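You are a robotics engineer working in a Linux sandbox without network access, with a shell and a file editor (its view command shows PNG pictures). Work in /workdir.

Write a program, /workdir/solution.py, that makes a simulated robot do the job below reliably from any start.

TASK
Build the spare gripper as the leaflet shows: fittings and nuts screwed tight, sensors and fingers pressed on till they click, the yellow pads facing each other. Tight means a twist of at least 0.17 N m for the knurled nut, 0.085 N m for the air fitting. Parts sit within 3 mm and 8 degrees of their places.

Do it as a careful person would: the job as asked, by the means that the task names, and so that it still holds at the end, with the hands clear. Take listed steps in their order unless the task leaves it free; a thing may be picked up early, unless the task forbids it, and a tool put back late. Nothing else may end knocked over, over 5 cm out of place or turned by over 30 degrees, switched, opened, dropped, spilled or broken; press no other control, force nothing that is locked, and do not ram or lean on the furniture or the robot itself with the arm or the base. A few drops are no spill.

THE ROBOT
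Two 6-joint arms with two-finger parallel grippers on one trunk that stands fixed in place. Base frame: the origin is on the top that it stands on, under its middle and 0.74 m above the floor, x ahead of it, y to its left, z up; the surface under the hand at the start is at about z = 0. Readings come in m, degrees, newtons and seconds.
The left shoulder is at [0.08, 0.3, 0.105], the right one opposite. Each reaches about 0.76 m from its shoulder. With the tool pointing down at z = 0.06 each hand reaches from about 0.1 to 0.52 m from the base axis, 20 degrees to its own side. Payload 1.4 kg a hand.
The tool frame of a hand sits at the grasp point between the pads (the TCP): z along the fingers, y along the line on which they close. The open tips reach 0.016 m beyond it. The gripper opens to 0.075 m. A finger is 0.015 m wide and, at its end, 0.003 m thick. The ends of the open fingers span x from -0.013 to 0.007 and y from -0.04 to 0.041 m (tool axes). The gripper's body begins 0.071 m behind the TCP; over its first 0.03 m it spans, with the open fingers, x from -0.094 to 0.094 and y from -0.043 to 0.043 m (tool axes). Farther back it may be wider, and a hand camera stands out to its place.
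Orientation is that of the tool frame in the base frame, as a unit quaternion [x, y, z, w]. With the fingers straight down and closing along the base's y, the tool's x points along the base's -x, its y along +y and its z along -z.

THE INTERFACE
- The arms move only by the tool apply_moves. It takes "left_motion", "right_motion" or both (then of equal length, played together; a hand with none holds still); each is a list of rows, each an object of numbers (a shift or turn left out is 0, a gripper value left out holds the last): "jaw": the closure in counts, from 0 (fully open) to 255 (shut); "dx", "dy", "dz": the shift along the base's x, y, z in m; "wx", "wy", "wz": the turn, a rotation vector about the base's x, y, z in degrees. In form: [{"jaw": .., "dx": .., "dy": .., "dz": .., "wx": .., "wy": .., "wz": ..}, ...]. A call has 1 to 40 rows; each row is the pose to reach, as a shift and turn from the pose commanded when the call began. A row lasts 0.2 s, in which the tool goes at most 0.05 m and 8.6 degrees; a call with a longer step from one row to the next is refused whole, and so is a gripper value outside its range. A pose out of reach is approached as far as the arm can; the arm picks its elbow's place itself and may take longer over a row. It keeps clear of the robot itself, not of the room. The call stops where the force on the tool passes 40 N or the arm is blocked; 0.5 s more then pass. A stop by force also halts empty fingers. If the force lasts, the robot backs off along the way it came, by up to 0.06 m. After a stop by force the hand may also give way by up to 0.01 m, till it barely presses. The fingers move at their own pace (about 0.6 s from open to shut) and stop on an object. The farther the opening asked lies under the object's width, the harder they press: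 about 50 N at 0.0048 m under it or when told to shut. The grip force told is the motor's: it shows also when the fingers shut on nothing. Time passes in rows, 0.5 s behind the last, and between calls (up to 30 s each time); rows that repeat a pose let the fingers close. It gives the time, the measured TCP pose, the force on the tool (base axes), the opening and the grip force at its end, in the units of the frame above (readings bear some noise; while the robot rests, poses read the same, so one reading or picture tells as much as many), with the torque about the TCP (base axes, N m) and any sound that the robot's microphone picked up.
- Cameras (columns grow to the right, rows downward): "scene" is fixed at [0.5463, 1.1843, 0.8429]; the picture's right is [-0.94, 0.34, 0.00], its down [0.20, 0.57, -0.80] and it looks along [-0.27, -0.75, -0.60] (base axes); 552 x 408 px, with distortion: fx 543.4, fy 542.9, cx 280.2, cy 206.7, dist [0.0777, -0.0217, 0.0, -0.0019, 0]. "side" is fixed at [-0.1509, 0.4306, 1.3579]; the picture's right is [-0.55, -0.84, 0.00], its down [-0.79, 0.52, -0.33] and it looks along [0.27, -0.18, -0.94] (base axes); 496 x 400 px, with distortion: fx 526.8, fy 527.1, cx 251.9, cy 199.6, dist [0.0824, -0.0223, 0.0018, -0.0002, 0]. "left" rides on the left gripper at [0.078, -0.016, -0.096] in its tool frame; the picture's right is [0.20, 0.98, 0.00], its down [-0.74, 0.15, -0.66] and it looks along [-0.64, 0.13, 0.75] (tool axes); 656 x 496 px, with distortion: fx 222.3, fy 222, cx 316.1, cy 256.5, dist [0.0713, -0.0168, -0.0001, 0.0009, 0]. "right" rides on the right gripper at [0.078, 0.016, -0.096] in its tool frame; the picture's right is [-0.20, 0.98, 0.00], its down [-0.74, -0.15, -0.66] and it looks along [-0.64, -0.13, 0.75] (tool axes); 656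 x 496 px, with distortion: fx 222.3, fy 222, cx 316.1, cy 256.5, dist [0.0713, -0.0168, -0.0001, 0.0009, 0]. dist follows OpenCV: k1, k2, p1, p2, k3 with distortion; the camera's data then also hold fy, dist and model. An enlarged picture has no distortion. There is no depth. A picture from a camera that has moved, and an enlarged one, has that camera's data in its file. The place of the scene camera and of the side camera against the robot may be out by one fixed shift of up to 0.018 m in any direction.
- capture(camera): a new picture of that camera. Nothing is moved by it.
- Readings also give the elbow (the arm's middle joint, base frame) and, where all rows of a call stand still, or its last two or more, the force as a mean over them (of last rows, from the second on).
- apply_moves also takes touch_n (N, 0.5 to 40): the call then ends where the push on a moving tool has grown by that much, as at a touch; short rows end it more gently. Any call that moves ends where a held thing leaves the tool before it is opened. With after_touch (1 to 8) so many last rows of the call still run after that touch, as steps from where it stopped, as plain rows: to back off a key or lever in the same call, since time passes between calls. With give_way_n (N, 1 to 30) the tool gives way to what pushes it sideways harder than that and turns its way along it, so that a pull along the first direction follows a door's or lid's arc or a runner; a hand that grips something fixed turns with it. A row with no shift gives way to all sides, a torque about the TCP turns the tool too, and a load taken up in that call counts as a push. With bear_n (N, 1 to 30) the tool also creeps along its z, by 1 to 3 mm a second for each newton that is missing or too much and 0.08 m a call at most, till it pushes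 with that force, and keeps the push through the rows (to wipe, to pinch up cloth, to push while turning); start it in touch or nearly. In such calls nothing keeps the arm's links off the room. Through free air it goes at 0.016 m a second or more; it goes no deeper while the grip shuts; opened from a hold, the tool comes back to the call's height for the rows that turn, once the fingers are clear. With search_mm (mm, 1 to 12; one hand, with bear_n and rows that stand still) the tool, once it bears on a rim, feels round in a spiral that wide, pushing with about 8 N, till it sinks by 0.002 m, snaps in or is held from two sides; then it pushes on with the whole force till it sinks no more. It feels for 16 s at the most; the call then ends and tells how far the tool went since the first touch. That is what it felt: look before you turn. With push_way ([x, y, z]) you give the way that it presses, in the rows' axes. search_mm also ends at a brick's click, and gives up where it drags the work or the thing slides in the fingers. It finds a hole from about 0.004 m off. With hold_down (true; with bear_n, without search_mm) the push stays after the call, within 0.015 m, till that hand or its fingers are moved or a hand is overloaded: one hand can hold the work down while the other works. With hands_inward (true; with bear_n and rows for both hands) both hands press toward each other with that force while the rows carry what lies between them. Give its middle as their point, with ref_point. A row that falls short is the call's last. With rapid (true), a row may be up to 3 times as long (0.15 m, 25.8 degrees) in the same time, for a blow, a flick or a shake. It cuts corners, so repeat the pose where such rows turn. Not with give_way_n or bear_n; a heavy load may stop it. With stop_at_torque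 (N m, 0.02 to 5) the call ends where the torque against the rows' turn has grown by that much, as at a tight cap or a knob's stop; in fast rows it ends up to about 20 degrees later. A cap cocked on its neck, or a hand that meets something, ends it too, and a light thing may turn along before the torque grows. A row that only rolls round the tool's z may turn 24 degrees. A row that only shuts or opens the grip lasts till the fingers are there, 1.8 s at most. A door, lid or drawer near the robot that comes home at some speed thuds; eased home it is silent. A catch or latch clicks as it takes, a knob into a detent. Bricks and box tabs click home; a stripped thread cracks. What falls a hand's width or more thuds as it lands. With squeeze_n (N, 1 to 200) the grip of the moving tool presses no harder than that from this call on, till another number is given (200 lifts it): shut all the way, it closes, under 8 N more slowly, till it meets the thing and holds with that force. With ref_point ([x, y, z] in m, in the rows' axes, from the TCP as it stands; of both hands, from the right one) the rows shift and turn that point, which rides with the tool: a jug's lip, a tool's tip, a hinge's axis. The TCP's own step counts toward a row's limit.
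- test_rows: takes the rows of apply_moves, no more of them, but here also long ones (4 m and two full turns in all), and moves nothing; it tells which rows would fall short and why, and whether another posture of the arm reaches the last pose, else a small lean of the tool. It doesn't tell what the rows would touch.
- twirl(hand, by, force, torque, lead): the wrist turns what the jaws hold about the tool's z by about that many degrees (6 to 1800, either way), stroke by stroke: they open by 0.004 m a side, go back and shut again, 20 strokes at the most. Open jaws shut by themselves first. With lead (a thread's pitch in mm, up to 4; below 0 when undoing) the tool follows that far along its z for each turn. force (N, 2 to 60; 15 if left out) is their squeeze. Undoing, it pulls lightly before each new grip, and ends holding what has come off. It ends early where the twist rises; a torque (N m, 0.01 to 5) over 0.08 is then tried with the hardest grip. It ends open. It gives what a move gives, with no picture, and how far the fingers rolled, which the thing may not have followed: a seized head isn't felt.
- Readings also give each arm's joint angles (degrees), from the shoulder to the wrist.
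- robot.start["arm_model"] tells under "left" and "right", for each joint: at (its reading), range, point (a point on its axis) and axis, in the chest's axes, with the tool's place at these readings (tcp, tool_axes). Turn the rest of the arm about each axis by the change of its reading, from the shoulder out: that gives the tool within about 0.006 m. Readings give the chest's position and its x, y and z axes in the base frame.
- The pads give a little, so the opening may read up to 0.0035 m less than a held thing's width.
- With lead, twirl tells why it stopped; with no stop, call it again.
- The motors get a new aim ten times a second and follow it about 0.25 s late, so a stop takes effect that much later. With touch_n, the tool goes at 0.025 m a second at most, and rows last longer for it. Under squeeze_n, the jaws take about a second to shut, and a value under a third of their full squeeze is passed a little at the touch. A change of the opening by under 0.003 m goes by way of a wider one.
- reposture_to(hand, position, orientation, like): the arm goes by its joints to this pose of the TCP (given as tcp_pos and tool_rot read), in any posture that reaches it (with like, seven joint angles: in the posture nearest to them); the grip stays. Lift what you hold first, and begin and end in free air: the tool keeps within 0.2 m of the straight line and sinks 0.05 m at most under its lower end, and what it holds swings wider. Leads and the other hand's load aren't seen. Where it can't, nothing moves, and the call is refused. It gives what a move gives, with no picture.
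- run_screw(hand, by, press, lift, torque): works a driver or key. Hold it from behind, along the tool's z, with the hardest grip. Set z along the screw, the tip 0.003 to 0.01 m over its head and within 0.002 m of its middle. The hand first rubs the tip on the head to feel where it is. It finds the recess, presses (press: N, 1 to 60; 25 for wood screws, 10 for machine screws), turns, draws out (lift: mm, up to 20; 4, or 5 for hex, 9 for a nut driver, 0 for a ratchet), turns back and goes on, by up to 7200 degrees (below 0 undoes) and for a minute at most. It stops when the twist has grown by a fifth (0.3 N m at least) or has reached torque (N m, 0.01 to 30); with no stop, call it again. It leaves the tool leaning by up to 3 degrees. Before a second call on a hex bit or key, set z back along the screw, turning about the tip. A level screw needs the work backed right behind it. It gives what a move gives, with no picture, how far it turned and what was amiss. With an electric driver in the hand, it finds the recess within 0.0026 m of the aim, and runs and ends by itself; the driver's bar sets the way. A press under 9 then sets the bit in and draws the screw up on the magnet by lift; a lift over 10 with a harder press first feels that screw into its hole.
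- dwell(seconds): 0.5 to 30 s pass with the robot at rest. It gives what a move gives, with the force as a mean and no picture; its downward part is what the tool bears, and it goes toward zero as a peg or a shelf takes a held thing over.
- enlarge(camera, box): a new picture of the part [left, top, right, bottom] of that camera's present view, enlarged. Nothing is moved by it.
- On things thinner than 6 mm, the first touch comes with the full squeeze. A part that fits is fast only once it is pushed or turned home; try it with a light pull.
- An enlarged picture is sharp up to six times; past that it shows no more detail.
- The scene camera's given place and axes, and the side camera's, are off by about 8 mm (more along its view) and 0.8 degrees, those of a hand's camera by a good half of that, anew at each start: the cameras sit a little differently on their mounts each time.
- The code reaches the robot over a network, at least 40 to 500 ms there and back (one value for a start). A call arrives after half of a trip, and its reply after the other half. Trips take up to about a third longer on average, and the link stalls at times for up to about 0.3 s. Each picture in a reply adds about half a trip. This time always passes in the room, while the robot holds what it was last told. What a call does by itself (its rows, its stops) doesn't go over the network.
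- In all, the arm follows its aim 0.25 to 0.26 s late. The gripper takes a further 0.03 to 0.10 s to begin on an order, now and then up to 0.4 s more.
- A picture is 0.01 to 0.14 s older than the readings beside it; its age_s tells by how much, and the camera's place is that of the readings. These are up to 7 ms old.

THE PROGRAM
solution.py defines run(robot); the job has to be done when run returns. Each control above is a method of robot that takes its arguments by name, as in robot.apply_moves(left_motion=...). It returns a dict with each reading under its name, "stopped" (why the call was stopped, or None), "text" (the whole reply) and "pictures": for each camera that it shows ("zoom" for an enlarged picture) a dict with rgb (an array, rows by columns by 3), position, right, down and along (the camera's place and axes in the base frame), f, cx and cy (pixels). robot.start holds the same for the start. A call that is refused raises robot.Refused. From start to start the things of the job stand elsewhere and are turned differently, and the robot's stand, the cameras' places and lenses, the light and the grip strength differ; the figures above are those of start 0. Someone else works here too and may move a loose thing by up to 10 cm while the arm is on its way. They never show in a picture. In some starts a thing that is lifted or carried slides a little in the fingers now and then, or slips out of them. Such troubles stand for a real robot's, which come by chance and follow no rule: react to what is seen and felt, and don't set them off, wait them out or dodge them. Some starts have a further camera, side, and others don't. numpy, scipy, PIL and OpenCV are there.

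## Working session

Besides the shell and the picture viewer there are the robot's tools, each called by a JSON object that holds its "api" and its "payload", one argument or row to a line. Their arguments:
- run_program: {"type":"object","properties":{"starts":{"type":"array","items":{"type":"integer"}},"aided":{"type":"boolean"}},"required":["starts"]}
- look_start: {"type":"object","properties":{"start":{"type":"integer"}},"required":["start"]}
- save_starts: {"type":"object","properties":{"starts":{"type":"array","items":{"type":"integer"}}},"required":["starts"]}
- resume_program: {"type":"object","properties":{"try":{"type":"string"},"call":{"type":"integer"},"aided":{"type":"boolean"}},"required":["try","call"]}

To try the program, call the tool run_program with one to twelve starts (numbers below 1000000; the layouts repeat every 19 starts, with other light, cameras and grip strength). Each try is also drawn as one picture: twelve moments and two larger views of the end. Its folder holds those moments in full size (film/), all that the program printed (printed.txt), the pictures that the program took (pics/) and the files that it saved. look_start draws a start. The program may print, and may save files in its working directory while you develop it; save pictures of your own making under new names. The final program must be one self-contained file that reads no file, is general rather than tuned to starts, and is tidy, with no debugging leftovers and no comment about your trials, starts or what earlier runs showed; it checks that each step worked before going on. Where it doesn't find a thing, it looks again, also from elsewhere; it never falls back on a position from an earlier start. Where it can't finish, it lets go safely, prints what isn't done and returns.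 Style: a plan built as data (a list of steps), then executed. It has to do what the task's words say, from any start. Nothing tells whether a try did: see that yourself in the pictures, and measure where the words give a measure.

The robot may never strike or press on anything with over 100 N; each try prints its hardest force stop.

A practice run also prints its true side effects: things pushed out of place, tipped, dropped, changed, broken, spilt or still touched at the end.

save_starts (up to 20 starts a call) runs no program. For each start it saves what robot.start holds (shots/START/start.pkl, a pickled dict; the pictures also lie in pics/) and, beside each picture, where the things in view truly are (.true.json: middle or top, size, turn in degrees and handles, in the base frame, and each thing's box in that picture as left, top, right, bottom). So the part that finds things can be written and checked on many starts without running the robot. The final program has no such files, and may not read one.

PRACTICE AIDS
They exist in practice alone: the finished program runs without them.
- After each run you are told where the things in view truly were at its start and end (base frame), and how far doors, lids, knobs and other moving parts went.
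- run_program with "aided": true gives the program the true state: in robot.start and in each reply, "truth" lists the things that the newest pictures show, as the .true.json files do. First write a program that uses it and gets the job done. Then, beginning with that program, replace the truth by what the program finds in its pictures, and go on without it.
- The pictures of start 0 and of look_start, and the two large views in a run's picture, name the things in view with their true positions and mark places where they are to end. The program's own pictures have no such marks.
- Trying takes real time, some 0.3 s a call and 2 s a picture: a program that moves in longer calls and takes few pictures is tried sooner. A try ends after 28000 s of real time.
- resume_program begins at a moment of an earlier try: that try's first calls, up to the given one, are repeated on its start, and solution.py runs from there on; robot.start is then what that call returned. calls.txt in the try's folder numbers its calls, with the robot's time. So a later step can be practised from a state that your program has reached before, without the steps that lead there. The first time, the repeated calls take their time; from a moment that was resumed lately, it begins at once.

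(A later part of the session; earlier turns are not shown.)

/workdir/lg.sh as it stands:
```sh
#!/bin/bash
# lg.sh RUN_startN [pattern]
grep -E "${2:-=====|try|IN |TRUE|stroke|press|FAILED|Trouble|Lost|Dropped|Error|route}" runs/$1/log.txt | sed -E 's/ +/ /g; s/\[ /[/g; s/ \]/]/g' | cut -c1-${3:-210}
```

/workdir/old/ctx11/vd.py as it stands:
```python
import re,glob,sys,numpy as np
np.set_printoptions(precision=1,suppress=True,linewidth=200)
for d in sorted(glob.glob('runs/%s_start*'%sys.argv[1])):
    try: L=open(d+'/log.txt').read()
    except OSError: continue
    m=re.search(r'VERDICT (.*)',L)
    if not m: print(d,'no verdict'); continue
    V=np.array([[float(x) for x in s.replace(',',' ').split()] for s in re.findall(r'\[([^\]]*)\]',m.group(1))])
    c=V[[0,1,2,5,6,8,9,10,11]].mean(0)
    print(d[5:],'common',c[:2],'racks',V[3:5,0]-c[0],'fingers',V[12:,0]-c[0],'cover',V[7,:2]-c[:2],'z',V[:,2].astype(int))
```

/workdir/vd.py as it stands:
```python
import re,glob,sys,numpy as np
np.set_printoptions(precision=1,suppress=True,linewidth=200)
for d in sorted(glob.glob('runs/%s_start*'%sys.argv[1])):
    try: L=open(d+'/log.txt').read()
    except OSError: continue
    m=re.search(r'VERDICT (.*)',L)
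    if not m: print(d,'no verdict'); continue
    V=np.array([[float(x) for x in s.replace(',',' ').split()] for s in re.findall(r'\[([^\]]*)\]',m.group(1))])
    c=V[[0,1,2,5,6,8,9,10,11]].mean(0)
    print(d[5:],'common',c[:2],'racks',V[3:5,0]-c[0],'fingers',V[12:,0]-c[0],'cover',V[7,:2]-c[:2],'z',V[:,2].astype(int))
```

{"api": "run_program", "payload": {
  "starts": [304,305,306,307,308,309,310,311,312,313,314,315],
  "aided": true
}}

```text
start 304: the program ran to its end; ended at 1691 s after 1027 calls; force stops 0; side effects: none; picture: runs/036_start304/film.png
truly, at the start (base frame, m): gripper housing middle [0.363, 0.182, 0.03], turned -91.0 degrees; pinion middle [0.295, 0.058, 0.013], turned 160.0 degrees; gripper cover middle [0.439, 0.409, 0.016], turned -98.0 degrees; toothed jaw middle [0.187, 0.452, 0.018], turned -20.0 degrees; dowel pin middle [0.23, -0.189, 0.014], turned 55.0 degrees; toothed jaw middle [0.483, 0.263, 0.018], turned -89.0 degrees; dowel pin middle [0.2, -0.091, 0.014], turned 20.0 degrees; gripper finger middle [0.429, 0.571, 0.034], turned -34.0 degrees; knurled nut middle [0.298, -0.066, 0.009], turned 117.0 degrees; air fitting middle [0.251, 0.104, 0.018], turned -146.0 degrees; jaw sensor middle [0.501, 0.181, 0.024], turned 33.0 degrees; gripper finger middle [0.34, 0.368, 0.034], turned 63.0 degrees; knurled nut middle [0.226, 0.21, 0.009], turned 99.0 degrees; air fitting middle [0.526, -0.066, 0.018], turned 160.0 degrees; jaw sensor middle [0.386, 0.047, 0.024], turned 122.0 degrees; cover rest middle [0.439, 0.409, 0.006], turned -98.0 degrees
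truly, at the end (base frame, m): gripper housing middle [0.361, 0.183, 0.03], turned -90.0 degrees; pinion middle [0.364, 0.182, 0.039], turned 113.0 degrees; gripper cover middle [0.363, 0.182, 0.042], turned -90.0 degrees; toothed jaw middle [0.381, 0.171, 0.044], turned 89.0 degrees; dowel pin middle [0.382, 0.253, 0.04], turned 11.0 degrees; toothed jaw middle [0.346, 0.191, 0.044], turned -90.0 degrees; dowel pin middle [0.345, 0.112, 0.04], turned 49.0 degrees; gripper finger middle [0.356, 0.216, 0.082], turned -91.0 degrees; knurled nut middle [0.377, 0.111, 0.055], turned 150.0 degrees; air fitting middle [0.309, 0.158, 0.048], turned -130.0 degrees; jaw sensor middle [0.416, 0.207, 0.044], turned 107.0 degrees; gripper finger middle [0.371, 0.146, 0.082], turned 90.0 degrees; knurled nut middle [0.35, 0.254, 0.055], turned -169.0 degrees; air fitting middle [0.31, 0.208, 0.048], turned -131.0 degrees; jaw sensor middle [0.415, 0.157, 0.044], turned 152.0 degrees; cover rest middle [0.453, 0.408, 0.006], turned -83.0 degrees
cover: the cover has left the fingers
second sensor: the second sensor isn't seen in its place
second sensor: the second sensor isn't seen in its place
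first finger: the finger isn't where it was
done

start 305: the program ran to its end; ended at 1404 s after 1025 calls; force stops 0; side effects: none; picture: runs/036_start305/film.png
truly, at the start (base frame, m): gripper housing middle [0.39, 0.03, 0.03], turned -179.0 degrees; pinion middle [0.513, -0.206, 0.013], turned 94.0 degrees; gripper cover middle [0.483, 0.229, 0.016], turned -82.0 degrees; toothed jaw middle [0.436, 0.379, 0.018], turned -129.0 degrees; dowel pin middle [0.478, -0.073, 0.014], turned -164.0 degrees; toothed jaw middle [0.3, 0.21, 0.018], turned -108.0 degrees; dowel pin middle [0.315, -0.268, 0.014], turned -79.0 degrees; gripper finger middle [0.203, 0.01, 0.034], turned 5.0 degrees; knurled nut middle [0.324, -0.379, 0.009], turned -79.0 degrees; air fitting middle [0.277, -0.325, 0.018], turned -46.0 degrees; jaw sensor middle [0.401, -0.073, 0.024], turned 116.0 degrees; gripper finger middle [0.231, 0.224, 0.034], turned -139.0 degrees; knurled nut middle [0.261, -0.086, 0.009], turned 161.0 degrees; air fitting middle [0.243, -0.238, 0.018], turned 84.0 degrees; jaw sensor middle [0.382, -0.156, 0.024], turned -24.0 degrees; pin holder middle [0.403, -0.27, 0.013], turned -90.0 degrees
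truly, at the end (base frame, m): gripper housing middle [0.389, 0.031, 0.03], turned 180.0 degrees; pinion middle [0.388, 0.029, 0.039], turned 19.0 degrees; gripper cover middle [0.388, 0.029, 0.042], turned 0.0 degrees; toothed jaw middle [0.377, 0.012, 0.044], turned 0.0 degrees; dowel pin middle [0.46, 0.011, 0.04], turned 1.0 degrees; toothed jaw middle [0.398, 0.046, 0.044], turned -180.0 degrees; dowel pin middle [0.318, 0.047, 0.04], turned -94.0 degrees; gripper finger middle [0.353, 0.021, 0.082], turned 0.0 degrees; knurled nut middle [0.46, 0.043, 0.055], turned 63.0 degrees; air fitting middle [0.364, 0.083, 0.048], turned 111.0 degrees; jaw sensor middle [0.413, -0.023, 0.044], turned 56.0 degrees; gripper finger middle [0.423, 0.037, 0.082], turned -180.0 degrees; knurled nut middle [0.318, 0.015, 0.055], turned -135.0 degrees; air fitting middle [0.414, 0.083, 0.048], turned -144.0 degrees; jaw sensor middle [0.363, -0.023, 0.044], turned 36.0 degrees; heat sink middle [0.283, 0.458, 0.027], turned -86.0 degrees
done

start 306: the program ran to its end; ended at 1234 s after 775 calls; force stops 0; side effects: none; picture: runs/036_start306/film.png
truly, at the start (base frame, m): gripper housing middle [0.276, 0.004, 0.03], turned 73.0 degrees; pinion middle [0.405, -0.069, 0.013], turned 113.0 degrees; gripper cover middle [0.405, 0.227, 0.016], turned -85.0 degrees; toothed jaw middle [0.197, 0.245, 0.018], turned 4.0 degrees; dowel pin middle [0.174, -0.221, 0.014], turned -32.0 degrees; toothed jaw middle [0.457, 0.39, 0.018], turned 141.0 degrees; dowel pin middle [0.363, -0.371, 0.014], turned 20.0 degrees; gripper finger middle [0.239, 0.156, 0.034], turned 162.0 degrees; knurled nut middle [0.307, -0.135, 0.009], turned 35.0 degrees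; air fitting middle [0.304, -0.191, 0.018], turned 103.0 degrees; jaw sensor middle [0.263, -0.267, 0.024], turned -92.0 degrees; gripper finger middle [0.304, 0.294, 0.034], turned -160.0 degrees; knurled nut middle [0.587, -0.25, 0.009], turned -50.0 degrees; air fitting middle [0.195, -0.32, 0.018], turned 110.0 degrees; jaw sensor middle [0.311, -0.308, 0.024], turned -47.0 degrees; pin holder middle [0.4, -0.304, 0.013], turned -110.0 degrees
truly, at the end (base frame, m): gripper housing middle [0.276, 0.004, 0.03], turned 73.0 degrees; pinion middle [0.274, 0.005, 0.039], turned 157.0 degrees; gripper cover middle [0.274, 0.006, 0.042], turned -107.0 degrees; toothed jaw middle [0.26, 0.019, 0.044], turned -107.0 degrees; dowel pin middle [0.312, 0.068, 0.04], turned 147.0 degrees; toothed jaw middle [0.288, -0.008, 0.044], turned 74.0 degrees; dowel pin middle [0.236, -0.058, 0.04], turned -178.0 degrees; gripper finger middle [0.276, 0.039, 0.082], turned -107.0 degrees; knurled nut middle [0.281, 0.077, 0.055], turned -6.0 degrees; air fitting middle [0.333, 0.014, 0.048], turned -177.0 degrees; jaw sensor middle [0.217, -0.004, 0.044], turned -49.0 degrees; gripper finger middle [0.272, -0.029, 0.082], turned 74.0 degrees; knurled nut middle [0.267, -0.067, 0.055], turned 34.0 degrees; air fitting middle [0.319, -0.034, 0.048], turned -116.0 degrees; jaw sensor middle [0.231, 0.044, 0.044], turned -34.0 degrees; heat sink middle [0.283, 0.458, 0.027], turned -86.0 degrees
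done

start 307: the program ran to its end; ended at 1538 s after 1014 calls; force stops 0; side effects: none; picture: runs/036_start307/film.png
truly, at the start (base frame, m): gripper housing middle [0.336, -0.096, 0.03], turned -95.0 degrees; pinion middle [0.397, 0.062, 0.013], turned 70.0 degrees; gripper cover middle [0.375, 0.179, 0.016], turned -109.0 degrees; toothed jaw middle [0.216, 0.017, 0.018], turned -67.0 degrees; dowel pin middle [0.475, -0.073, 0.014], turned -149.0 degrees; toothed jaw middle [0.462, 0.337, 0.018], turned 178.0 degrees; dowel pin middle [0.421, -0.395, 0.014], turned 22.0 degrees; gripper finger middle [0.091, 0.105, 0.034], turned -115.0 degrees; knurled nut middle [0.073, -0.125, 0.009], turned -49.0 degrees; air fitting middle [0.193, -0.081, 0.018], turned 42.0 degrees; jaw sensor middle [0.454, -0.157, 0.024], turned -93.0 degrees; gripper finger middle [0.211, 0.328, 0.034], turned 54.0 degrees; knurled nut middle [0.22, -0.181, 0.009], turned 113.0 degrees; air fitting middle [0.452, -0.198, 0.018], turned 162.0 degrees; jaw sensor middle [0.165, -0.158, 0.024], turned -130.0 degrees; pin holder middle [0.353, -0.27, 0.013], turned -90.0 degrees
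truly, at the end (base frame, m): gripper housing middle [0.336, -0.096, 0.03], turned -95.0 degrees; pinion middle [0.339, -0.096, 0.039], turned -145.0 degrees; gripper cover middle [0.339, -0.097, 0.042], turned -95.0 degrees; toothed jaw middle [0.322, -0.085, 0.044], turned -95.0 degrees; dowel pin middle [0.363, -0.027, 0.04], turned 145.0 degrees; toothed jaw middle [0.355, -0.107, 0.044], turned 85.0 degrees; dowel pin middle [0.314, -0.165, 0.04], turned 46.0 degrees; gripper finger middle [0.334, -0.062, 0.082], turned -94.0 degrees; knurled nut middle [0.331, -0.024, 0.055], turned 56.0 degrees; air fitting middle [0.283, -0.116, 0.048], turned 46.0 degrees; jaw sensor middle [0.393, -0.076, 0.044], turned -129.0 degrees; gripper finger middle [0.344, -0.131, 0.082], turned 85.0 degrees; knurled nut middle [0.346, -0.168, 0.055], turned 153.0 degrees; air fitting middle [0.287, -0.066, 0.048], turned -60.0 degrees; jaw sensor middle [0.388, -0.126, 0.044], turned -121.0 degrees; heat sink middle [0.233, 0.458, 0.027], turned -86.0 degrees
first knurled nut: the nut isn't where it was
done

start 308: the program ran to its end; ended at 1248 s after 889 calls; force stops 0; side effects: none; picture: runs/036_start308/film.png
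truly, at the start (base frame, m): gripper housing middle [0.294, -0.209, 0.03], turned 169.0 degrees; pinion middle [0.349, -0.095, 0.013], turned 176.0 degrees; gripper cover middle [0.33, 0.067, 0.016], turned -93.0 degrees; toothed jaw middle [0.19, -0.01, 0.018], turned -123.0 degrees; dowel pin middle [0.38, -0.325, 0.014], turned 123.0 degrees; toothed jaw middle [0.235, 0.182, 0.018], turned 32.0 degrees; dowel pin middle [0.251, -0.53, 0.014], turned 62.0 degrees; gripper finger middle [0.094, -0.064, 0.034], turned -51.0 degrees; knurled nut middle [0.387, -0.367, 0.009], turned -61.0 degrees; air fitting middle [0.169, -0.385, 0.018], turned 62.0 degrees; jaw sensor middle [0.105, -0.465, 0.024], turned -45.0 degrees; gripper finger middle [0.32, 0.194, 0.034], turned -127.0 degrees; knurled nut middle [0.151, -0.267, 0.009], turned -161.0 degrees; air fitting middle [0.144, -0.19, 0.018], turned -47.0 degrees; jaw sensor middle [0.217, -0.386, 0.024], turned -74.0 degrees; orange load plug middle [0.348, 0.309, 0.028], turned 0.0 degrees
truly, at the end (base frame, m): gripper housing middle [0.291, -0.208, 0.03], turned 173.0 degrees; pinion middle [0.291, -0.211, 0.039], turned 139.0 degrees; gripper cover middle [0.29, -0.211, 0.042], turned 173.0 degrees; toothed jaw middle [0.302, -0.195, 0.044], turned 173.0 degrees; dowel pin middle [0.359, -0.238, 0.04], turned 176.0 degrees; toothed jaw middle [0.277, -0.227, 0.044], turned -7.0 degrees; dowel pin middle [0.222, -0.184, 0.04], turned 144.0 degrees; gripper finger middle [0.325, -0.207, 0.082], turned 174.0 degrees; knurled nut middle [0.219, -0.216, 0.055], turned 56.0 degrees; air fitting middle [0.273, -0.154, 0.048], turned -138.0 degrees; jaw sensor middle [0.259, -0.259, 0.044], turned 66.0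 degrees; gripper finger middle [0.254, -0.214, 0.082], turned -8.0 degrees; knurled nut middle [0.363, -0.206, 0.055], turned 165.0 degrees; air fitting middle [0.322, -0.16, 0.048], turned -139.0 degrees; jaw sensor middle [0.309, -0.266, 0.044], turned -6.0 degrees; heat sink middle [0.183, 0.308, 0.027], turned -86.0 degrees
second toothed jaw: the right hand doesn't get to its place
second toothed jaw: the right hand doesn't get to its place
second toothed jaw: the second toothed jaw isn't seen in its place
second knurled nut: there is no clear way for the right arm
done

start 309: the program ran to its end; ended at 1438 s after 935 calls; force stops 0; side effects: none; picture: runs/036_start309/film.png
truly, at the start (base frame, m): gripper housing middle [0.381, 0.201, 0.03], turned 72.0 degrees; pinion middle [0.288, 0.37, 0.013], turned 158.0 degrees; gripper cover middle [0.457, 0.414, 0.016], turned -91.0 degrees; toothed jaw middle [0.212, 0.048, 0.018], turned 106.0 degrees; dowel pin middle [0.397, 0.018, 0.014], turned 152.0 degrees; toothed jaw middle [0.288, 0.445, 0.018], turned -133.0 degrees; dowel pin middle [0.489, -0.106, 0.014], turned 110.0 degrees; gripper finger middle [0.176, 0.326, 0.034], turned 69.0 degrees; knurled nut middle [0.342, -0.207, 0.009], turned 6.0 degrees; air fitting middle [0.26, -0.123, 0.018], turned -3.0 degrees; jaw sensor middle [0.453, 0.068, 0.024], turned 50.0 degrees; gripper finger middle [0.455, 0.551, 0.034], turned 121.0 degrees; knurled nut middle [0.336, 0.003, 0.009], turned 110.0 degrees; air fitting middle [0.3, -0.201, 0.018], turned -138.0 degrees; jaw sensor middle [0.323, -0.115, 0.024], turned -119.0 degrees; cover rest middle [0.457, 0.414, 0.006], turned -91.0 degrees
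truly, at the end (base frame, m): gripper housing middle [0.38, 0.202, 0.03], turned 73.0 degrees; pinion middle [0.377, 0.203, 0.039], turned -145.0 degrees; gripper cover middle [0.377, 0.202, 0.042], turned -107.0 degrees; toothed jaw middle [0.364, 0.218, 0.044], turned -107.0 degrees; dowel pin middle [0.415, 0.265, 0.04], turned -105.0 degrees; toothed jaw middle [0.391, 0.188, 0.044], turned 73.0 degrees; dowel pin middle [0.339, 0.14, 0.04], turned -176.0 degrees; gripper finger middle [0.38, 0.239, 0.082], turned -108.0 degrees; knurled nut middle [0.37, 0.131, 0.055], turned 40.0 degrees; air fitting middle [0.436, 0.211, 0.048], turned 5.0 degrees; jaw sensor middle [0.335, 0.242, 0.044], turned 152.0 degrees; gripper finger middle [0.374, 0.167, 0.082], turned 73.0 degrees; knurled nut middle [0.385, 0.275, 0.055], turned 157.0 degrees; air fitting middle [0.421, 0.163, 0.048], turned -72.0 degrees; jaw sensor middle [0.32, 0.194, 0.044], turned 29.0 degrees; cover rest middle [0.457, 0.414, 0.006], turned -92.0 degrees
second dowel pin: the dowel isn't where it was
done

start 310: the program ran to its end; ended at 1617 s after 885 calls; force stops 0; side effects: none; picture: runs/036_start310/film.png
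truly, at the start (base frame, m): gripper housing middle [0.361, -0.192, 0.03], turned -102.0 degrees; pinion middle [0.163, -0.325, 0.013], turned -131.0 degrees; gripper cover middle [0.459, 0.065, 0.016], turned -98.0 degrees; toothed jaw middle [0.261, 0.024, 0.018], turned -87.0 degrees; dowel pin middle [0.448, -0.357, 0.014], turned 8.0 degrees; toothed jaw middle [0.248, 0.171, 0.018], turned -133.0 degrees; dowel pin middle [0.268, -0.331, 0.014], turned -38.0 degrees; gripper finger middle [0.059, -0.073, 0.034], turned 69.0 degrees; knurled nut middle [0.327, -0.381, 0.009], turned 153.0 degrees; air fitting middle [0.259, -0.408, 0.018], turned 170.0 degrees; jaw sensor middle [0.481, -0.411, 0.024], turned 3.0 degrees; gripper finger middle [0.172, -0.2, 0.034], turned -170.0 degrees; knurled nut middle [0.189, -0.455, 0.009], turned 101.0 degrees; air fitting middle [0.311, -0.522, 0.009], turned 111.0 degrees; jaw sensor middle [0.475, -0.231, 0.024], turned 174.0 degrees; yellow load plug middle [0.448, 0.297, 0.028], turned 0.0 degrees
truly, at the end (base frame, m): gripper housing middle [0.361, -0.191, 0.03], turned -102.0 degrees; pinion middle [0.363, -0.192, 0.039], turned 24.0 degrees; gripper cover middle [0.364, -0.192, 0.042], turned -102.0 degrees; toothed jaw middle [0.349, -0.179, 0.044], turned -102.0 degrees; dowel pin middle [0.331, -0.258, 0.04], turned 26.0 degrees; toothed jaw middle [0.378, -0.204, 0.044], turned 78.0 degrees; dowel pin middle [0.396, -0.126, 0.04], turned 41.0 degrees; gripper finger middle [0.364, -0.226, 0.082], turned 79.0 degrees; knurled nut middle [0.362, -0.264, 0.055], turned -172.0 degrees; air fitting middle [0.305, -0.205, 0.048], turned -140.0 degrees; jaw sensor middle [0.419, -0.178, 0.044], turned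 170.0 degrees; gripper finger middle [0.363, -0.157, 0.082], turned -101.0 degrees; knurled nut middle [0.364, -0.119, 0.055], turned -173.0 degrees; air fitting middle [0.316, -0.156, 0.048], turned -145.0 degrees; jaw sensor middle [0.409, -0.227, 0.044], turned 117.0 degrees; heat sink middle [0.283, 0.33, 0.027], turned -93.0 degrees
done

start 311: the program ran to its end; ended at 1285 s after 852 calls; force stops 0; side effects: none; picture: runs/036_start311/film.png
truly, at the start (base frame, m): gripper housing middle [0.303, 0.172, 0.03], turned 9.0 degrees; pinion middle [0.178, 0.269, 0.013], turned 168.0 degrees; gripper cover middle [0.374, 0.373, 0.016], turned -57.0 degrees; toothed jaw middle [0.335, 0.521, 0.018], turned 149.0 degrees; dowel pin middle [0.426, -0.043, 0.014], turned -70.0 degrees; toothed jaw middle [0.025, 0.444, 0.018], turned 54.0 degrees; dowel pin middle [0.194, 0.012, 0.014], turned -30.0 degrees; gripper finger middle [0.145, 0.414, 0.034], turned 139.0 degrees; knurled nut middle [0.157, 0.087, 0.009], turned 111.0 degrees; air fitting middle [0.475, -0.077, 0.018], turned 28.0 degrees; jaw sensor middle [0.368, -0.114, 0.024], turned 122.0 degrees; gripper finger middle [0.424, 0.555, 0.034], turned -133.0 degrees; knurled nut middle [0.259, 0.011, 0.009], turned -125.0 degrees; air fitting middle [0.14, -0.008, 0.018], turned 55.0 degrees; jaw sensor middle [0.207, -0.064, 0.024], turned 173.0 degrees; cover rest middle [0.374, 0.373, 0.006], turned -57.0 degrees
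truly, at the end (base frame, m): gripper housing middle [0.301, 0.174, 0.03], turned 2.0 degrees; pinion middle [0.301, 0.176, 0.039], turned 125.0 degrees; gripper cover middle [0.301, 0.176, 0.042], turned 2.0 degrees; toothed jaw middle [0.29, 0.158, 0.044], turned 2.0 degrees; dowel pin middle [0.23, 0.192, 0.04], turned -159.0 degrees; toothed jaw middle [0.31, 0.193, 0.044], turned -178.0 degrees; dowel pin middle [0.373, 0.16, 0.04], turned -28.0 degrees; gripper finger middle [0.265, 0.167, 0.082], turned 2.0 degrees; knurled nut middle [0.231, 0.16, 0.055], turned 89.0 degrees; air fitting middle [0.278, 0.121, 0.048], turned 128.0 degrees; jaw sensor middle [0.275, 0.227, 0.044], turned -86.0 degrees; gripper finger middle [0.335, 0.184, 0.082], turned -178.0 degrees; knurled nut middle [0.372, 0.192, 0.055], turned -44.0 degrees; air fitting middle [0.328, 0.123, 0.048], turned 98.0 degrees; jaw sensor middle [0.325, 0.229, 0.044], turned -155.0 degrees; cover rest middle [0.374, 0.373, 0.006], turned -57.0 degrees
done

start 312: the program ran to its end; ended at 1377 s after 790 calls; force stops 0; side effects: none; picture: runs/036_start312/film.png
truly, at the start (base frame, m): gripper housing middle [0.177, -0.008, 0.03], turned 19.0 degrees; pinion middle [0.018, 0.08, 0.013], turned 46.0 degrees; gripper cover middle [0.37, 0.163, 0.016], turned -88.0 degrees; toothed jaw middle [0.339, -0.072, 0.018], turned -26.0 degrees; dowel pin middle [0.36, -0.38, 0.014], turned 11.0 degrees; toothed jaw middle [0.225, 0.324, 0.018], turned 79.0 degrees; dowel pin middle [0.34, -0.449, 0.014], turned 164.0 degrees; gripper finger middle [0.386, 0.312, 0.034], turned 69.0 degrees; knurled nut middle [0.214, -0.384, 0.009], turned 1.0 degrees; air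 fitting middle [0.369, -0.184, 0.018], turned -14.0 degrees; jaw sensor middle [0.393, -0.243, 0.024], turned 12.0 degrees; gripper finger middle [0.207, 0.23, 0.034], turned 97.0 degrees; knurled nut middle [0.235, -0.455, 0.009], turned -41.0 degrees; air fitting middle [0.071, -0.127, 0.018], turned -128.0 degrees; jaw sensor middle [0.323, -0.139, 0.024], turned -165.0 degrees; pin holder middle [0.303, -0.32, 0.013], turned -90.0 degrees
truly, at the end (base frame, m): gripper housing middle [0.178, -0.009, 0.03], turned 20.0 degrees; pinion middle [0.177, -0.007, 0.039], turned -127.0 degrees; gripper cover middle [0.176, -0.007, 0.042], turned -160.0 degrees; toothed jaw middle [0.173, -0.026, 0.044], turned 20.0 degrees; dowel pin middle [0.104, -0.014, 0.04], turned 47.0 degrees; toothed jaw middle [0.18, 0.013, 0.044], turned -160.0 degrees; dowel pin middle [0.25, 0.0, 0.04], turned -117.0 degrees; gripper finger middle [0.147, -0.026, 0.082], turned 20.0 degrees; knurled nut middle [0.115, -0.044, 0.055], turned -152.0 degrees; air fitting middle [0.219, -0.049, 0.048], turned 11.0 degrees; jaw sensor middle [0.136, 0.034, 0.044], turned 61.0 degrees; gripper finger middle [0.207, 0.012, 0.082], turned -160.0 degrees; knurled nut middle [0.239, 0.031, 0.055], turned 42.0 degrees; air fitting middle [0.172, -0.066, 0.048], turned -51.0 degrees; jaw sensor middle [0.183, 0.051, 0.044], turned -175.0 degrees; heat sink middle [0.183, 0.408, 0.027], turned -86.0 degrees
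pinion: there is no clear way for the right arm
pinion: there is no clear way for the left arm
done

start 313: the program ran to its end; ended at 1683 s after 986 calls; force stops 0; side effects: none; picture: runs/036_start313/film.png
truly, at the start (base frame, m): gripper housing middle [0.364, 0.103, 0.03], turned -93.0 degrees; pinion middle [0.369, -0.274, 0.013], turned 58.0 degrees; gripper cover middle [0.401, 0.362, 0.016], turned -95.0 degrees; toothed jaw middle [0.346, 0.511, 0.018], turned 176.0 degrees; dowel pin middle [0.497, -0.122, 0.014], turned -109.0 degrees; toothed jaw middle [0.412, -0.015, 0.018], turned -176.0 degrees; dowel pin middle [0.507, -0.268, 0.014], turned 34.0 degrees; gripper finger middle [0.227, 0.083, 0.034], turned 18.0 degrees; knurled nut middle [0.499, -0.184, 0.009], turned -147.0 degrees; air fitting middle [0.287, -0.194, 0.018], turned -111.0 degrees; jaw sensor middle [0.121, -0.167, 0.024], turned 65.0 degrees; gripper finger middle [0.247, 0.234, 0.034], turned 152.0 degrees; knurled nut middle [0.274, -0.044, 0.009], turned -62.0 degrees; air fitting middle [0.37, -0.323, 0.018], turned 24.0 degrees; jaw sensor middle [0.204, -0.126, 0.024], turned -143.0 degrees; cover rest middle [0.401, 0.362, 0.006], turned -95.0 degrees
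truly, at the end (base frame, m): gripper housing middle [0.36, 0.105, 0.03], turned -95.0 degrees; pinion middle [0.363, 0.105, 0.039], turned 144.0 degrees; gripper cover middle [0.362, 0.105, 0.042], turned 85.0 degrees; toothed jaw middle [0.346, 0.118, 0.044], turned -94.0 degrees; dowel pin middle [0.386, 0.175, 0.04], turned 9.0 degrees; toothed jaw middle [0.379, 0.095, 0.044], turned 85.0 degrees; dowel pin middle [0.339, 0.036, 0.04], turned 119.0 degrees; gripper finger middle [0.358, 0.142, 0.082], turned -94.0 degrees; knurled nut middle [0.355, 0.177, 0.055], turned 13.0 degrees; air fitting middle [0.311, 0.134, 0.048], turned -90.0 degrees; jaw sensor middle [0.417, 0.126, 0.044], turned 123.0 degrees; gripper finger middle [0.368, 0.072, 0.082], turned 85.0 degrees; knurled nut middle [0.371, 0.033, 0.055], turned -58.0 degrees; air fitting middle [0.307, 0.085, 0.048], turned 72.0 degrees; jaw sensor middle [0.413, 0.076, 0.044], turned 78.0 degrees; cover rest middle [0.401, 0.362, 0.006], turned -95.0 degrees
done

start 314: the program ran to its end; ended at 1446 s after 918 calls; force stops 0; side effects: none; picture: runs/036_start314/film.png
truly, at the start (base frame, m): gripper housing middle [0.25, 0.297, 0.03], turned -21.0 degrees; pinion middle [0.232, -0.171, 0.013], turned -14.0 degrees; gripper cover middle [0.428, 0.441, 0.016], turned -82.0 degrees; toothed jaw middle [0.325, 0.569, 0.018], turned -22.0 degrees; dowel pin middle [0.334, -0.089, 0.014], turned 171.0 degrees; toothed jaw middle [0.124, 0.45, 0.018], turned -20.0 degrees; dowel pin middle [0.344, -0.155, 0.014], turned 137.0 degrees; gripper finger middle [0.111, 0.565, 0.034], turned -169.0 degrees; knurled nut middle [0.206, -0.037, 0.009], turned -169.0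 degrees; air fitting middle [0.182, 0.041, 0.018], turned 19.0 degrees; jaw sensor middle [0.477, -0.066, 0.024], turned 144.0 degrees; gripper finger middle [0.509, 0.436, 0.034], turned -19.0 degrees; knurled nut middle [0.306, 0.033, 0.009], turned -175.0 degrees; air fitting middle [0.259, -0.015, 0.018], turned -173.0 degrees; jaw sensor middle [0.205, -0.213, 0.024], turned 174.0 degrees; cover rest middle [0.428, 0.441, 0.006], turned -82.0 degrees
truly, at the end (base frame, m): gripper housing middle [0.256, 0.294, 0.03], turned -26.0 degrees; pinion middle [0.257, 0.296, 0.039], turned -69.0 degrees; gripper cover middle [0.257, 0.297, 0.042], turned 154.0 degrees; toothed jaw middle [0.273, 0.308, 0.044], turned 154.0 degrees; dowel pin middle [0.313, 0.249, 0.04], turned 144.0 degrees; toothed jaw middle [0.24, 0.285, 0.044], turned -26.0 degrees; dowel pin middle [0.201, 0.344, 0.04], turned -68.0 degrees; gripper finger middle [0.222, 0.305, 0.082], turned -26.0 degrees; knurled nut middle [0.187, 0.315, 0.055], turned 69.0 degrees; air fitting middle [0.211, 0.259, 0.048], turned 99.0 degrees; jaw sensor middle [0.302, 0.332, 0.044], turned -150.0 degrees; gripper finger middle [0.291, 0.289, 0.082], turned 154.0 degrees; knurled nut middle [0.327, 0.278, 0.055], turned -135.0 degrees; air fitting middle [0.256, 0.237, 0.048], turned -141.0 degrees; jaw sensor middle [0.257, 0.354, 0.044], turned 178.0 degrees; cover rest middle [0.428, 0.441, 0.006], turned -82.0 degrees
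first dowel pin: the dowel isn't where it was
done

start 315: the program ran to its end; ended at 1384 s after 1061 calls; force stops 0; side effects: none; picture: runs/036_start315/film.png
truly, at the start (base frame, m): gripper housing middle [0.314, 0.106, 0.03], turned -81.0 degrees; pinion middle [0.494, 0.174, 0.013], turned -143.0 degrees; gripper cover middle [0.452, 0.291, 0.016], turned -84.0 degrees; toothed jaw middle [0.315, 0.308, 0.018], turned 94.0 degrees; dowel pin middle [0.497, -0.028, 0.014], turned 45.0 degrees; toothed jaw middle [0.444, 0.437, 0.018], turned 78.0 degrees; dowel pin middle [0.207, 0.037, 0.014], turned 12.0 degrees; gripper finger middle [0.2, 0.481, 0.034], turned -65.0 degrees; knurled nut middle [0.259, -0.02, 0.009], turned 114.0 degrees; air fitting middle [0.46, 0.08, 0.018], turned -64.0 degrees; jaw sensor middle [0.363, -0.045, 0.024], turned 138.0 degrees; gripper finger middle [0.148, 0.358, 0.034], turned 158.0 degrees; knurled nut middle [0.445, -0.302, 0.009], turned -168.0 degrees; air fitting middle [0.17, -0.08, 0.018], turned -86.0 degrees; jaw sensor middle [0.119, -0.185, 0.024], turned -43.0 degrees; cover rest middle [0.452, 0.291, 0.006], turned -84.0 degrees
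truly, at the end (base frame, m): gripper housing middle [0.311, 0.106, 0.03], turned -80.0 degrees; pinion middle [0.313, 0.107, 0.039], turned -127.0 degrees; gripper cover middle [0.313, 0.106, 0.042], turned -80.0 degrees; toothed jaw middle [0.332, 0.099, 0.044], turned 99.0 degrees; dowel pin middle [0.32, 0.179, 0.04], turned 55.0 degrees; toothed jaw middle [0.295, 0.114, 0.044], turned -80.0 degrees; dowel pin middle [0.308, 0.034, 0.04], turned 24.0 degrees; gripper finger middle [0.3, 0.14, 0.082], turned -80.0 degrees; knurled nut middle [0.339, 0.039, 0.055], turned 113.0 degrees; air fitting middle [0.265, 0.073, 0.048], turned 32.0 degrees; jaw sensor middle [0.369, 0.091, 0.044], turned -107.0 degrees; gripper finger middle [0.327, 0.073, 0.082], turned 100.0 degrees; knurled nut middle [0.288, 0.174, 0.055], turned -45.0 degrees; air fitting middle [0.256, 0.122, 0.048], turned -90.0 degrees; jaw sensor middle [0.361, 0.14, 0.044], turned 103.0 degrees; pin holder middle [0.403, -0.17, 0.013], turned -90.0 degrees
second toothed jaw: the second toothed jaw isn't seen in its place
second sensor: the second sensor didn't click
second finger: there is no clear way for the left arm
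done
```

```bash
cd /workdir; python3 vd.py 036; for d in runs/036_*; do echo == $d; grep -aE "TROUBLE|FAILED|force on" $d/log.txt | sed -E "s/ in \[.*(, '[a-z_]+', '[a-z_]+')\]/\1/" | cut -c1-150; done
```

```text
036_start304 common [ 0.6 -0. ] racks [1.4 1.4] fingers [1.5 1.3] cover [ 0.4 -0.5] z [0 0 0 0 0 0 0 0 0 0 0 0 0 0]
036_start305 common [ 0.3 -0.6] racks [0.7 1.7] fingers [0.8 0.6] cover [0.7 0.1] z [0 0 0 0 0 0 0 0 0 0 0 0 0 0]
036_start306 common [ 0.5 -0.3] racks [ 1.5 -0.8] fingers [ 1.9 -2.1] cover [0.8 0.3] z [0 0 0 0 0 0 0 0 0 0 0 0 0 0]
036_start307 common [-0.2  0.1] racks [ 0.5 -0.5] fingers [ 1.6 -0.7] cover [0.9 0.5] z [0 0 0 0 0 0 0 0 0 0 0 0 0 0]
036_start308 common [-0.1  0.3] racks [0.8 1.7] fingers [1.6 1. ] cover [0.7 0.3] z [0 0 0 0 0 0 0 0 0 0 0 0 0 0]
036_start309 common [-0.1  0.4] racks [-0.1  0.7] fingers [-0.   0.4] cover [-0.8 -0. ] z [0 0 0 0 0 0 0 0 0 0 0 0 0 0]
036_start310 common [ 0.3 -0.2] racks [ 0.5 -1.1] fingers [ 1.1 -1.8] cover [0.1 0.8] z [0 0 0 0 0 0 0 0 0 0 0 0 0 0]
036_start311 common [ 0.5 -0.6] racks [-2.1 -0.8] fingers [-1.6 -1.3] cover [-0.4  0.1] z [0 0 0 0 0 0 0 0 0 0 0 0 0 0]
036_start312 common [-0.1 -0.1] racks [-0.4 -0.5] fingers [ 0.3 -0.6] cover [-1.1  0.2] z [0 0 0 0 0 0 0 0 0 0 0 0 0 0]
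036_start313 common [-0.4  0.3] racks [-1.3 -1.3] fingers [-1.2 -2.5] cover [ 0.2 -0.8] z [0 0 0 0 0 0 0 0 0 0 0 0 0 0]
036_start314 common [-0.2 -0. ] racks [-0.2 -0.7] fingers [-0.1 -1.3] cover [-0.2  0.6] z [0 0 0 0 0 0 0 0 0 0 0 0 0 0]
036_start315 common [-0.2  0.1] racks [-0.5  0.7] fingers [-0.1  0.4] cover [ 0.5 -0.6] z [0 0 0 0 0 0 0 0 0 0 0 0 0 0]
== runs/036_start304
[415 707s] TROUBLE the cover has left the fingers, 'swing', 'play'
[869 1455s] TROUBLE the second sensor isn't seen in its place in ['mount', 'check']
[884 1476s] TROUBLE the second sensor isn't seen in its place in ['mount', 'check']
[901 1502s] TROUBLE the finger isn't where it was, 'pick', 'see'
== runs/036_start305
== runs/036_start306
== runs/036_start307
[500 838s] TROUBLE the nut isn't where it was, 'pick', 'see'
== runs/036_start308
[269 412s] TROUBLE the right hand doesn't get to its place, 'pick', 'settle'
[280 427s] TROUBLE the right hand doesn't get to its place, 'pick', 'settle'
[328 488s] TROUBLE the second toothed jaw isn't seen in its place in ['mount', 'check']
[586 830s] TROUBLE there is no clear way for the right arm, 'approach', 'travel'
== runs/036_start309
[385 613s] TROUBLE the dowel isn't where it was, 'pick', 'see'
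== runs/036_start310
== runs/036_start311
== runs/036_start312
[194 388s] TROUBLE there is no clear way for the right arm, 'approach', 'travel'
[208 412s] TROUBLE there is no clear way for the left arm, 'approach', 'travel'
== runs/036_start313
== runs/036_start314
[342 591s] TROUBLE the dowel isn't where it was, 'pick', 'see'
== runs/036_start315
[386 530s] TROUBLE the second toothed jaw isn't seen in its place in ['mount', 'check']
[918 1213s] TROUBLE the second sensor didn't click in ['mount', 'press']
[1005 1317s] TROUBLE there is no clear way for the left arm, 'approach', 'travel'
```

View /workdir/runs/036_start313/film.png

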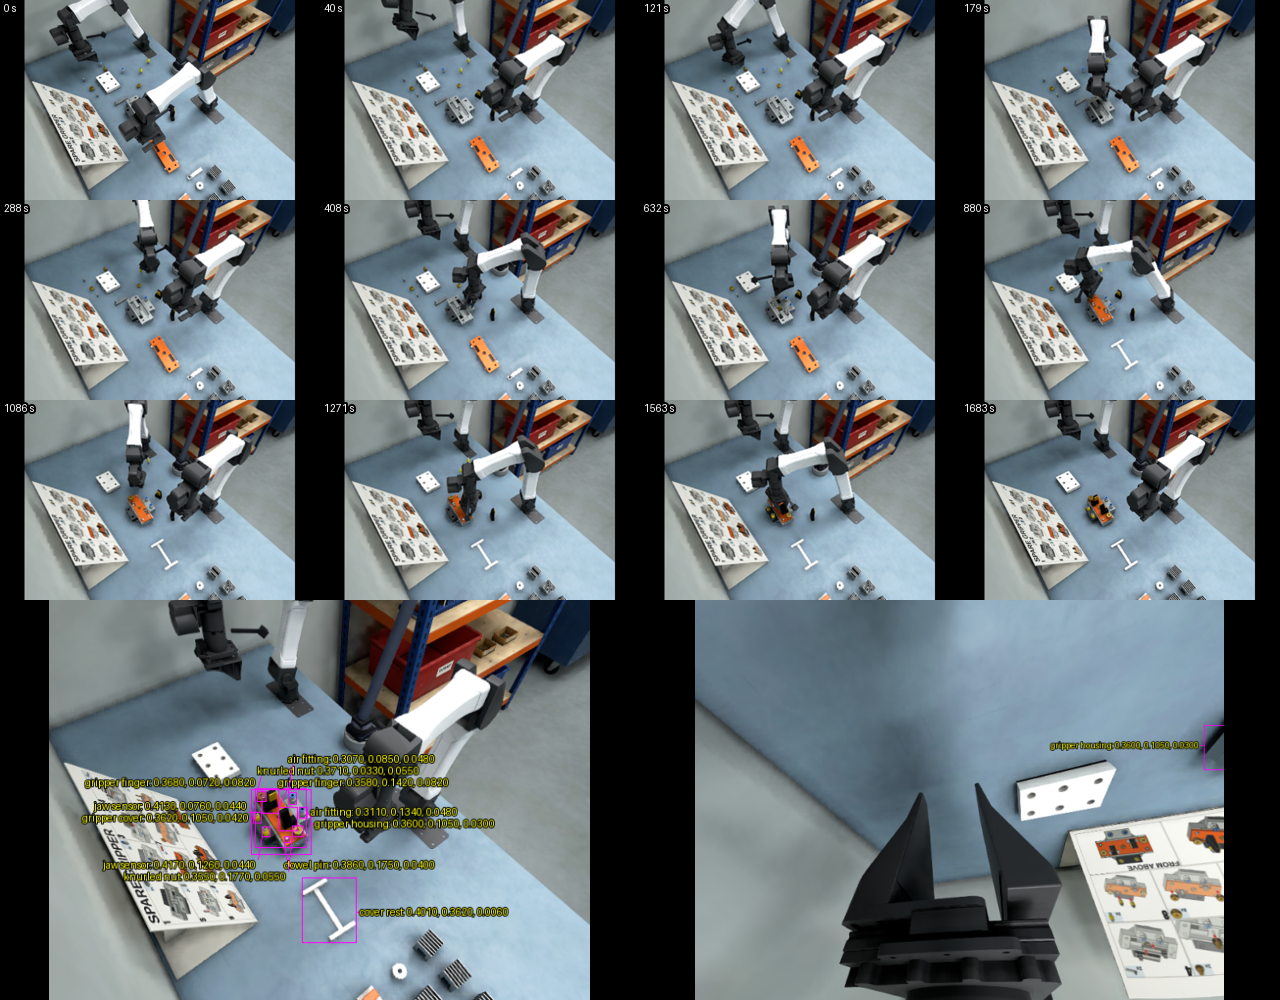

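```bash
cd /workdir; cat vd.py; for s in 313 306 311; do ./lg.sh 036_start$s 'centre|CHECK (rack|finger|cover)|press' 150; echo; done; ls start0/pics shots/0 shots/0/pics 2>/dev/null | head -30
```

```text
import re,glob,sys,numpy as np
np.set_printoptions(precision=1,suppress=True,linewidth=200)
for d in sorted(glob.glob('runs/%s_start*'%sys.argv[1])):
    try: L=open(d+'/log.txt').read()
    except OSError: continue
    m=re.search(r'VERDICT (.*)',L)
    if not m: print(d,'no verdict'); continue
    V=np.array([[float(x) for x in s.replace(',',' ').split()] for s in re.findall(r'\[([^\]]*)\]',m.group(1))])
    c=V[[0,1,2,5,6,8,9,10,11]].mean(0)
    print(d[5:],'common',c[:2],'racks',V[3:5,0]-c[0],'fingers',V[12:,0]-c[0],'cover',V[7,:2]-c[:2],'z',V[:,2].astype(int))
[284 534s] centre [0.91 -0.68 0.23] 0.7 TRUE [1.3 -0.1 0.] yaw 0 tilt 0 H [0.361, 0.104] -95.0
[291 542s] centre [-0.42 -0.7 0.31] 0.71 TRUE [0.3 -0.2 0.] yaw 0 tilt 0 H [0.361, 0.104] -95.0
[294 546s] CHECK rack [-0.51 -0.51 0.28] 0.7 TRUE [0.3 -0.2 0.] yaw 0 tilt 0 H [0.361, 0.104] -95.0
[323 589s] centre [-0.64 0.49 0.25] 0.53 TRUE [-0.7 0.2 0.] yaw 0 tilt 0 H [0.361, 0.104] -95.0
[326 593s] CHECK rack [-0.59 -0.06 -0.2] 0.51 TRUE [-0.7 0.2 0.] yaw 0 tilt 0 H [0.361, 0.104] -95.0
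[462 806s] CHECK cover [0.03 -0.17 -0.05] 0.84 TRUE [-0.2 -0.5 0.] yaw -180 tilt 0 H [0.361, 0.104] -95.0
[811 1418s] press 8 [4.9 -3.9 6.4] heard: snap
[858 1490s] press 8 [3.5 -0.5 6.3] heard: snap
[890 1543s] press 8 [3.7 -2.5 10.] heard: snap
[893 1546s] centre [-1.25 0.25 -0.27] 0.66 TRUE [-1.6 0.2 0.] yaw 1 tilt 0 H [0.36, 0.105] -95.0
[898 1553s] centre [-1.24 -0.01 -0.35] 0.66 TRUE [-1.6 0.2 0.] yaw 1 tilt 0 H [0.36, 0.105] -95.0
[905 1562s] centre [-1.04 0.05 -0.25] 0.66 TRUE [-1.6 0.2 0.] yaw 1 tilt 0 H [0.36, 0.105] -95.0
[912 1572s] centre [-1.02 -0.01 -0.3] 0.66 TRUE [-1.6 0.2 0.] yaw 1 tilt 0 H [0.36, 0.105] -95.0
[919 1581s] centre [-0.97 -0.01 -0.3] 0.66 TRUE [-1.6 0.2 0.] yaw 1 tilt 0 H [0.36, 0.105] -95.0
[922 1585s] CHECK finger [-1.1 -0.01 -0.34] 0.82 TRUE [-1.6 0.2 0.] yaw 1 tilt 0 H [0.36, 0.105] -95.0
[950 1632s] press 8 [4. -3.4 8.1] heard: snap
[953 1634s] centre [-0.91 0.09 -0.2] 0.71 TRUE [-1.8 -0.5 -1.] yaw 0 tilt 0 H [0.36, 0.105] -95.0
[960 1643s] centre [-1.14 0.36 -0.08] 0.7 TRUE [-1.9 0.5 0.] yaw 0 tilt 0 H [0.36, 0.105] -95.0
[967 1653s] centre [-1.29 0.39 -0.07] 0.7 TRUE [-2.9 0.4 0.] yaw 0 tilt 0 H [0.36, 0.105] -95.0
[974 1662s] centre [-1.05 0.47 -0.02] 0.71 TRUE [-1.9 0.5 0.] yaw 1 tilt 0 H [0.36, 0.105] -95.0
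[981 1672s] centre [-0.56 -0.23 -0.34] 0.73 TRUE [-1.8 -1.5 -1.] yaw 0 tilt 2 H [0.36, 0.105] -95.0
[984 1676s] CHECK finger [-0.62 0.15 -0.19] 0.76 TRUE [-1.9 0.5 0.] yaw 0 tilt 0 H [0.36, 0.105] -95.0

[253 433s] centre [0.97 0.1 -0.1] 0.59 TRUE [0.8 0.4 0.] yaw -1 tilt 0 H [0.276, 0.004] 73.0
[260 440s] centre [0.88 0.01 -0.08] 0.58 TRUE [0.8 0.4 0.] yaw -1 tilt 0 H [0.276, 0.004] 73.0
[263 443s] CHECK rack [1.07 -0.54 0.14] 0.61 TRUE [0.8 0.4 0.] yaw -1 tilt 0 H [0.276, 0.004] 73.0
[290 480s] centre [-0.99 0.2 0.1] 0.57 TRUE [-1.3 -0.3 0.] yaw -1 tilt 0 H [0.276, 0.004] 73.0
[296 486s] centre [-0.72 0.88 -0.05] 0.62 TRUE [-0.3 -0. 0.] yaw -1 tilt 0 H [0.276, 0.004] 73.0
[299 489s] CHECK rack [-0.74 -0.43 0.33] 0.59 TRUE [-0.3 -0. 0.] yaw -1 tilt 0 H [0.276, 0.004] 73.0
[392 619s] CHECK cover [0.17 0.21 -0.25] 0.8 TRUE [0.1 0.7 0.] yaw -180 tilt 0 H [0.276, 0.004] 73.0
[692 1119s] press 8 [2.9 3.8 7.3] heard: snap
[727 1164s] centre [1.24 0.03 -0.26] 0.66 TRUE [2.4 -0.4 0.] yaw 1 tilt 0 H [0.276, 0.004] 73.0
[734 1172s] centre [1.15 -0.13 -0.16] 0.66 TRUE [2.4 -0.4 0.] yaw 1 tilt 0 H [0.276, 0.004] 73.0
[738 1176s] centre [1.21 -0.19 -0.17] 0.66 TRUE [2.4 -0.4 0.] yaw 1 tilt 0 H [0.276, 0.004] 73.0
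[745 1184s] centre [0.87 -0.26 -0.09] 0.67 TRUE [2.4 -0.4 0.] yaw 1 tilt 0 H [0.276, 0.004] 73.0
[748 1187s] CHECK finger [1.08 -0.2 -0.31] 0.75 TRUE [2.4 -0.4 0.] yaw 1 tilt 0 H [0.276, 0.004] 73.0
[770 1224s] centre [-0.82 -0.2 -0.21] 0.72 TRUE [-1.6 -0.2 0.] yaw 0 tilt 0 H [0.276, 0.004] 73.0
[773 1227s] CHECK finger [-1.04 -0.05 -0.37] 0.8 TRUE [-1.6 -0.2 0.] yaw 0 tilt 0 H [0.276, 0.004] 73.0

[291 488s] centre [-0.88 -0.33 0.4] 0.66 TRUE [0.2 -0.8 0.] yaw 1 tilt 0 H [0.301, 0.171] 3.0
[294 490s] CHECK rack [-0.76 -0.45 0.44] 0.64 TRUE [0.2 -0.8 0.] yaw 1 tilt 0 H [0.301, 0.171] 3.0
[346 597s] centre [-2.11 0.05 0.01] 0.74 TRUE [-2. -0.1 0.] yaw 0 tilt 0 H [0.301, 0.171] 3.0
[353 603s] centre [-1.55 -0.14 0.2] 0.75 TRUE [-2. -0.1 0.] yaw 0 tilt 0 H [0.301, 0.171] 3.0
[357 607s] centre [-0.95 -0.19 0.28] 0.73 TRUE [-1. -0.1 0.] yaw 0 tilt 0 H [0.301, 0.171] 3.0
[361 611s] centre [-0.81 -0.15 0.21] 0.73 TRUE [-1. -0.1 0.] yaw 0 tilt 0 H [0.301, 0.171] 3.0
[364 614s] CHECK rack [-0.82 -0.19 0.26] 0.65 TRUE [-1. -0.1 0.] yaw 0 tilt 0 H [0.301, 0.171] 3.0
[465 727s] CHECK cover [-0.23 -0.11 -0.28] 0.86 TRUE [0.1 -0.5 0.] yaw 1 tilt 0 H [0.301, 0.171] 3.0
[745 1143s] press 8 [1.9 -0.6 7.2] heard: snap
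[781 1191s] press 8 [2.5 0. 6.8] heard: snap
[803 1225s] press 8 [1. -0.9 8.1] heard: snap
[806 1227s] centre [-0.94 0.46 -0.21] 0.66 TRUE [-1.1 0.7 -1.] yaw 0 tilt 1 H [0.301, 0.174] 2.0
[813 1233s] centre [-0.8 0.17 -0.23] 0.68 TRUE [-1.1 -0.3 0.] yaw 0 tilt 0 H [0.301, 0.174] 2.0
[816 1236s] CHECK finger [-0.83 0.25 -0.31] 0.81 TRUE [-1.1 -0.3 0.] yaw 0 tilt 0 H [0.301, 0.174] 2.0
[844 1274s] press 8 [3.2 -1.1 7.5] heard: snap
[847 1276s] centre [-0.59 -0.18 -0.33] 0.74 TRUE [-0.8 -1.6 0.] yaw 0 tilt 0 H [0.301, 0.174] 2.0
[850 1279s] CHECK finger [-0.65 -0.23 -0.36] 0.83 TRUE [-0.8 -1.6 0.] yaw 0 tilt 0 H [0.301, 0.174] 2.0

shots/0:
pics
start.pkl

shots/0/pics:
000_left.json
000_left.png
000_left.true.json
000_right.json
000_right.png
000_right.true.json
000_scene.json
000_scene.png
000_scene.true.json
000_side.json
000_side.png
000_side.true.json

start0/pics:
000_left.json
000_left.png
000_right.json
000_right.png
000_scene.json
000_scene.png
000_side.json
000_side.png
```

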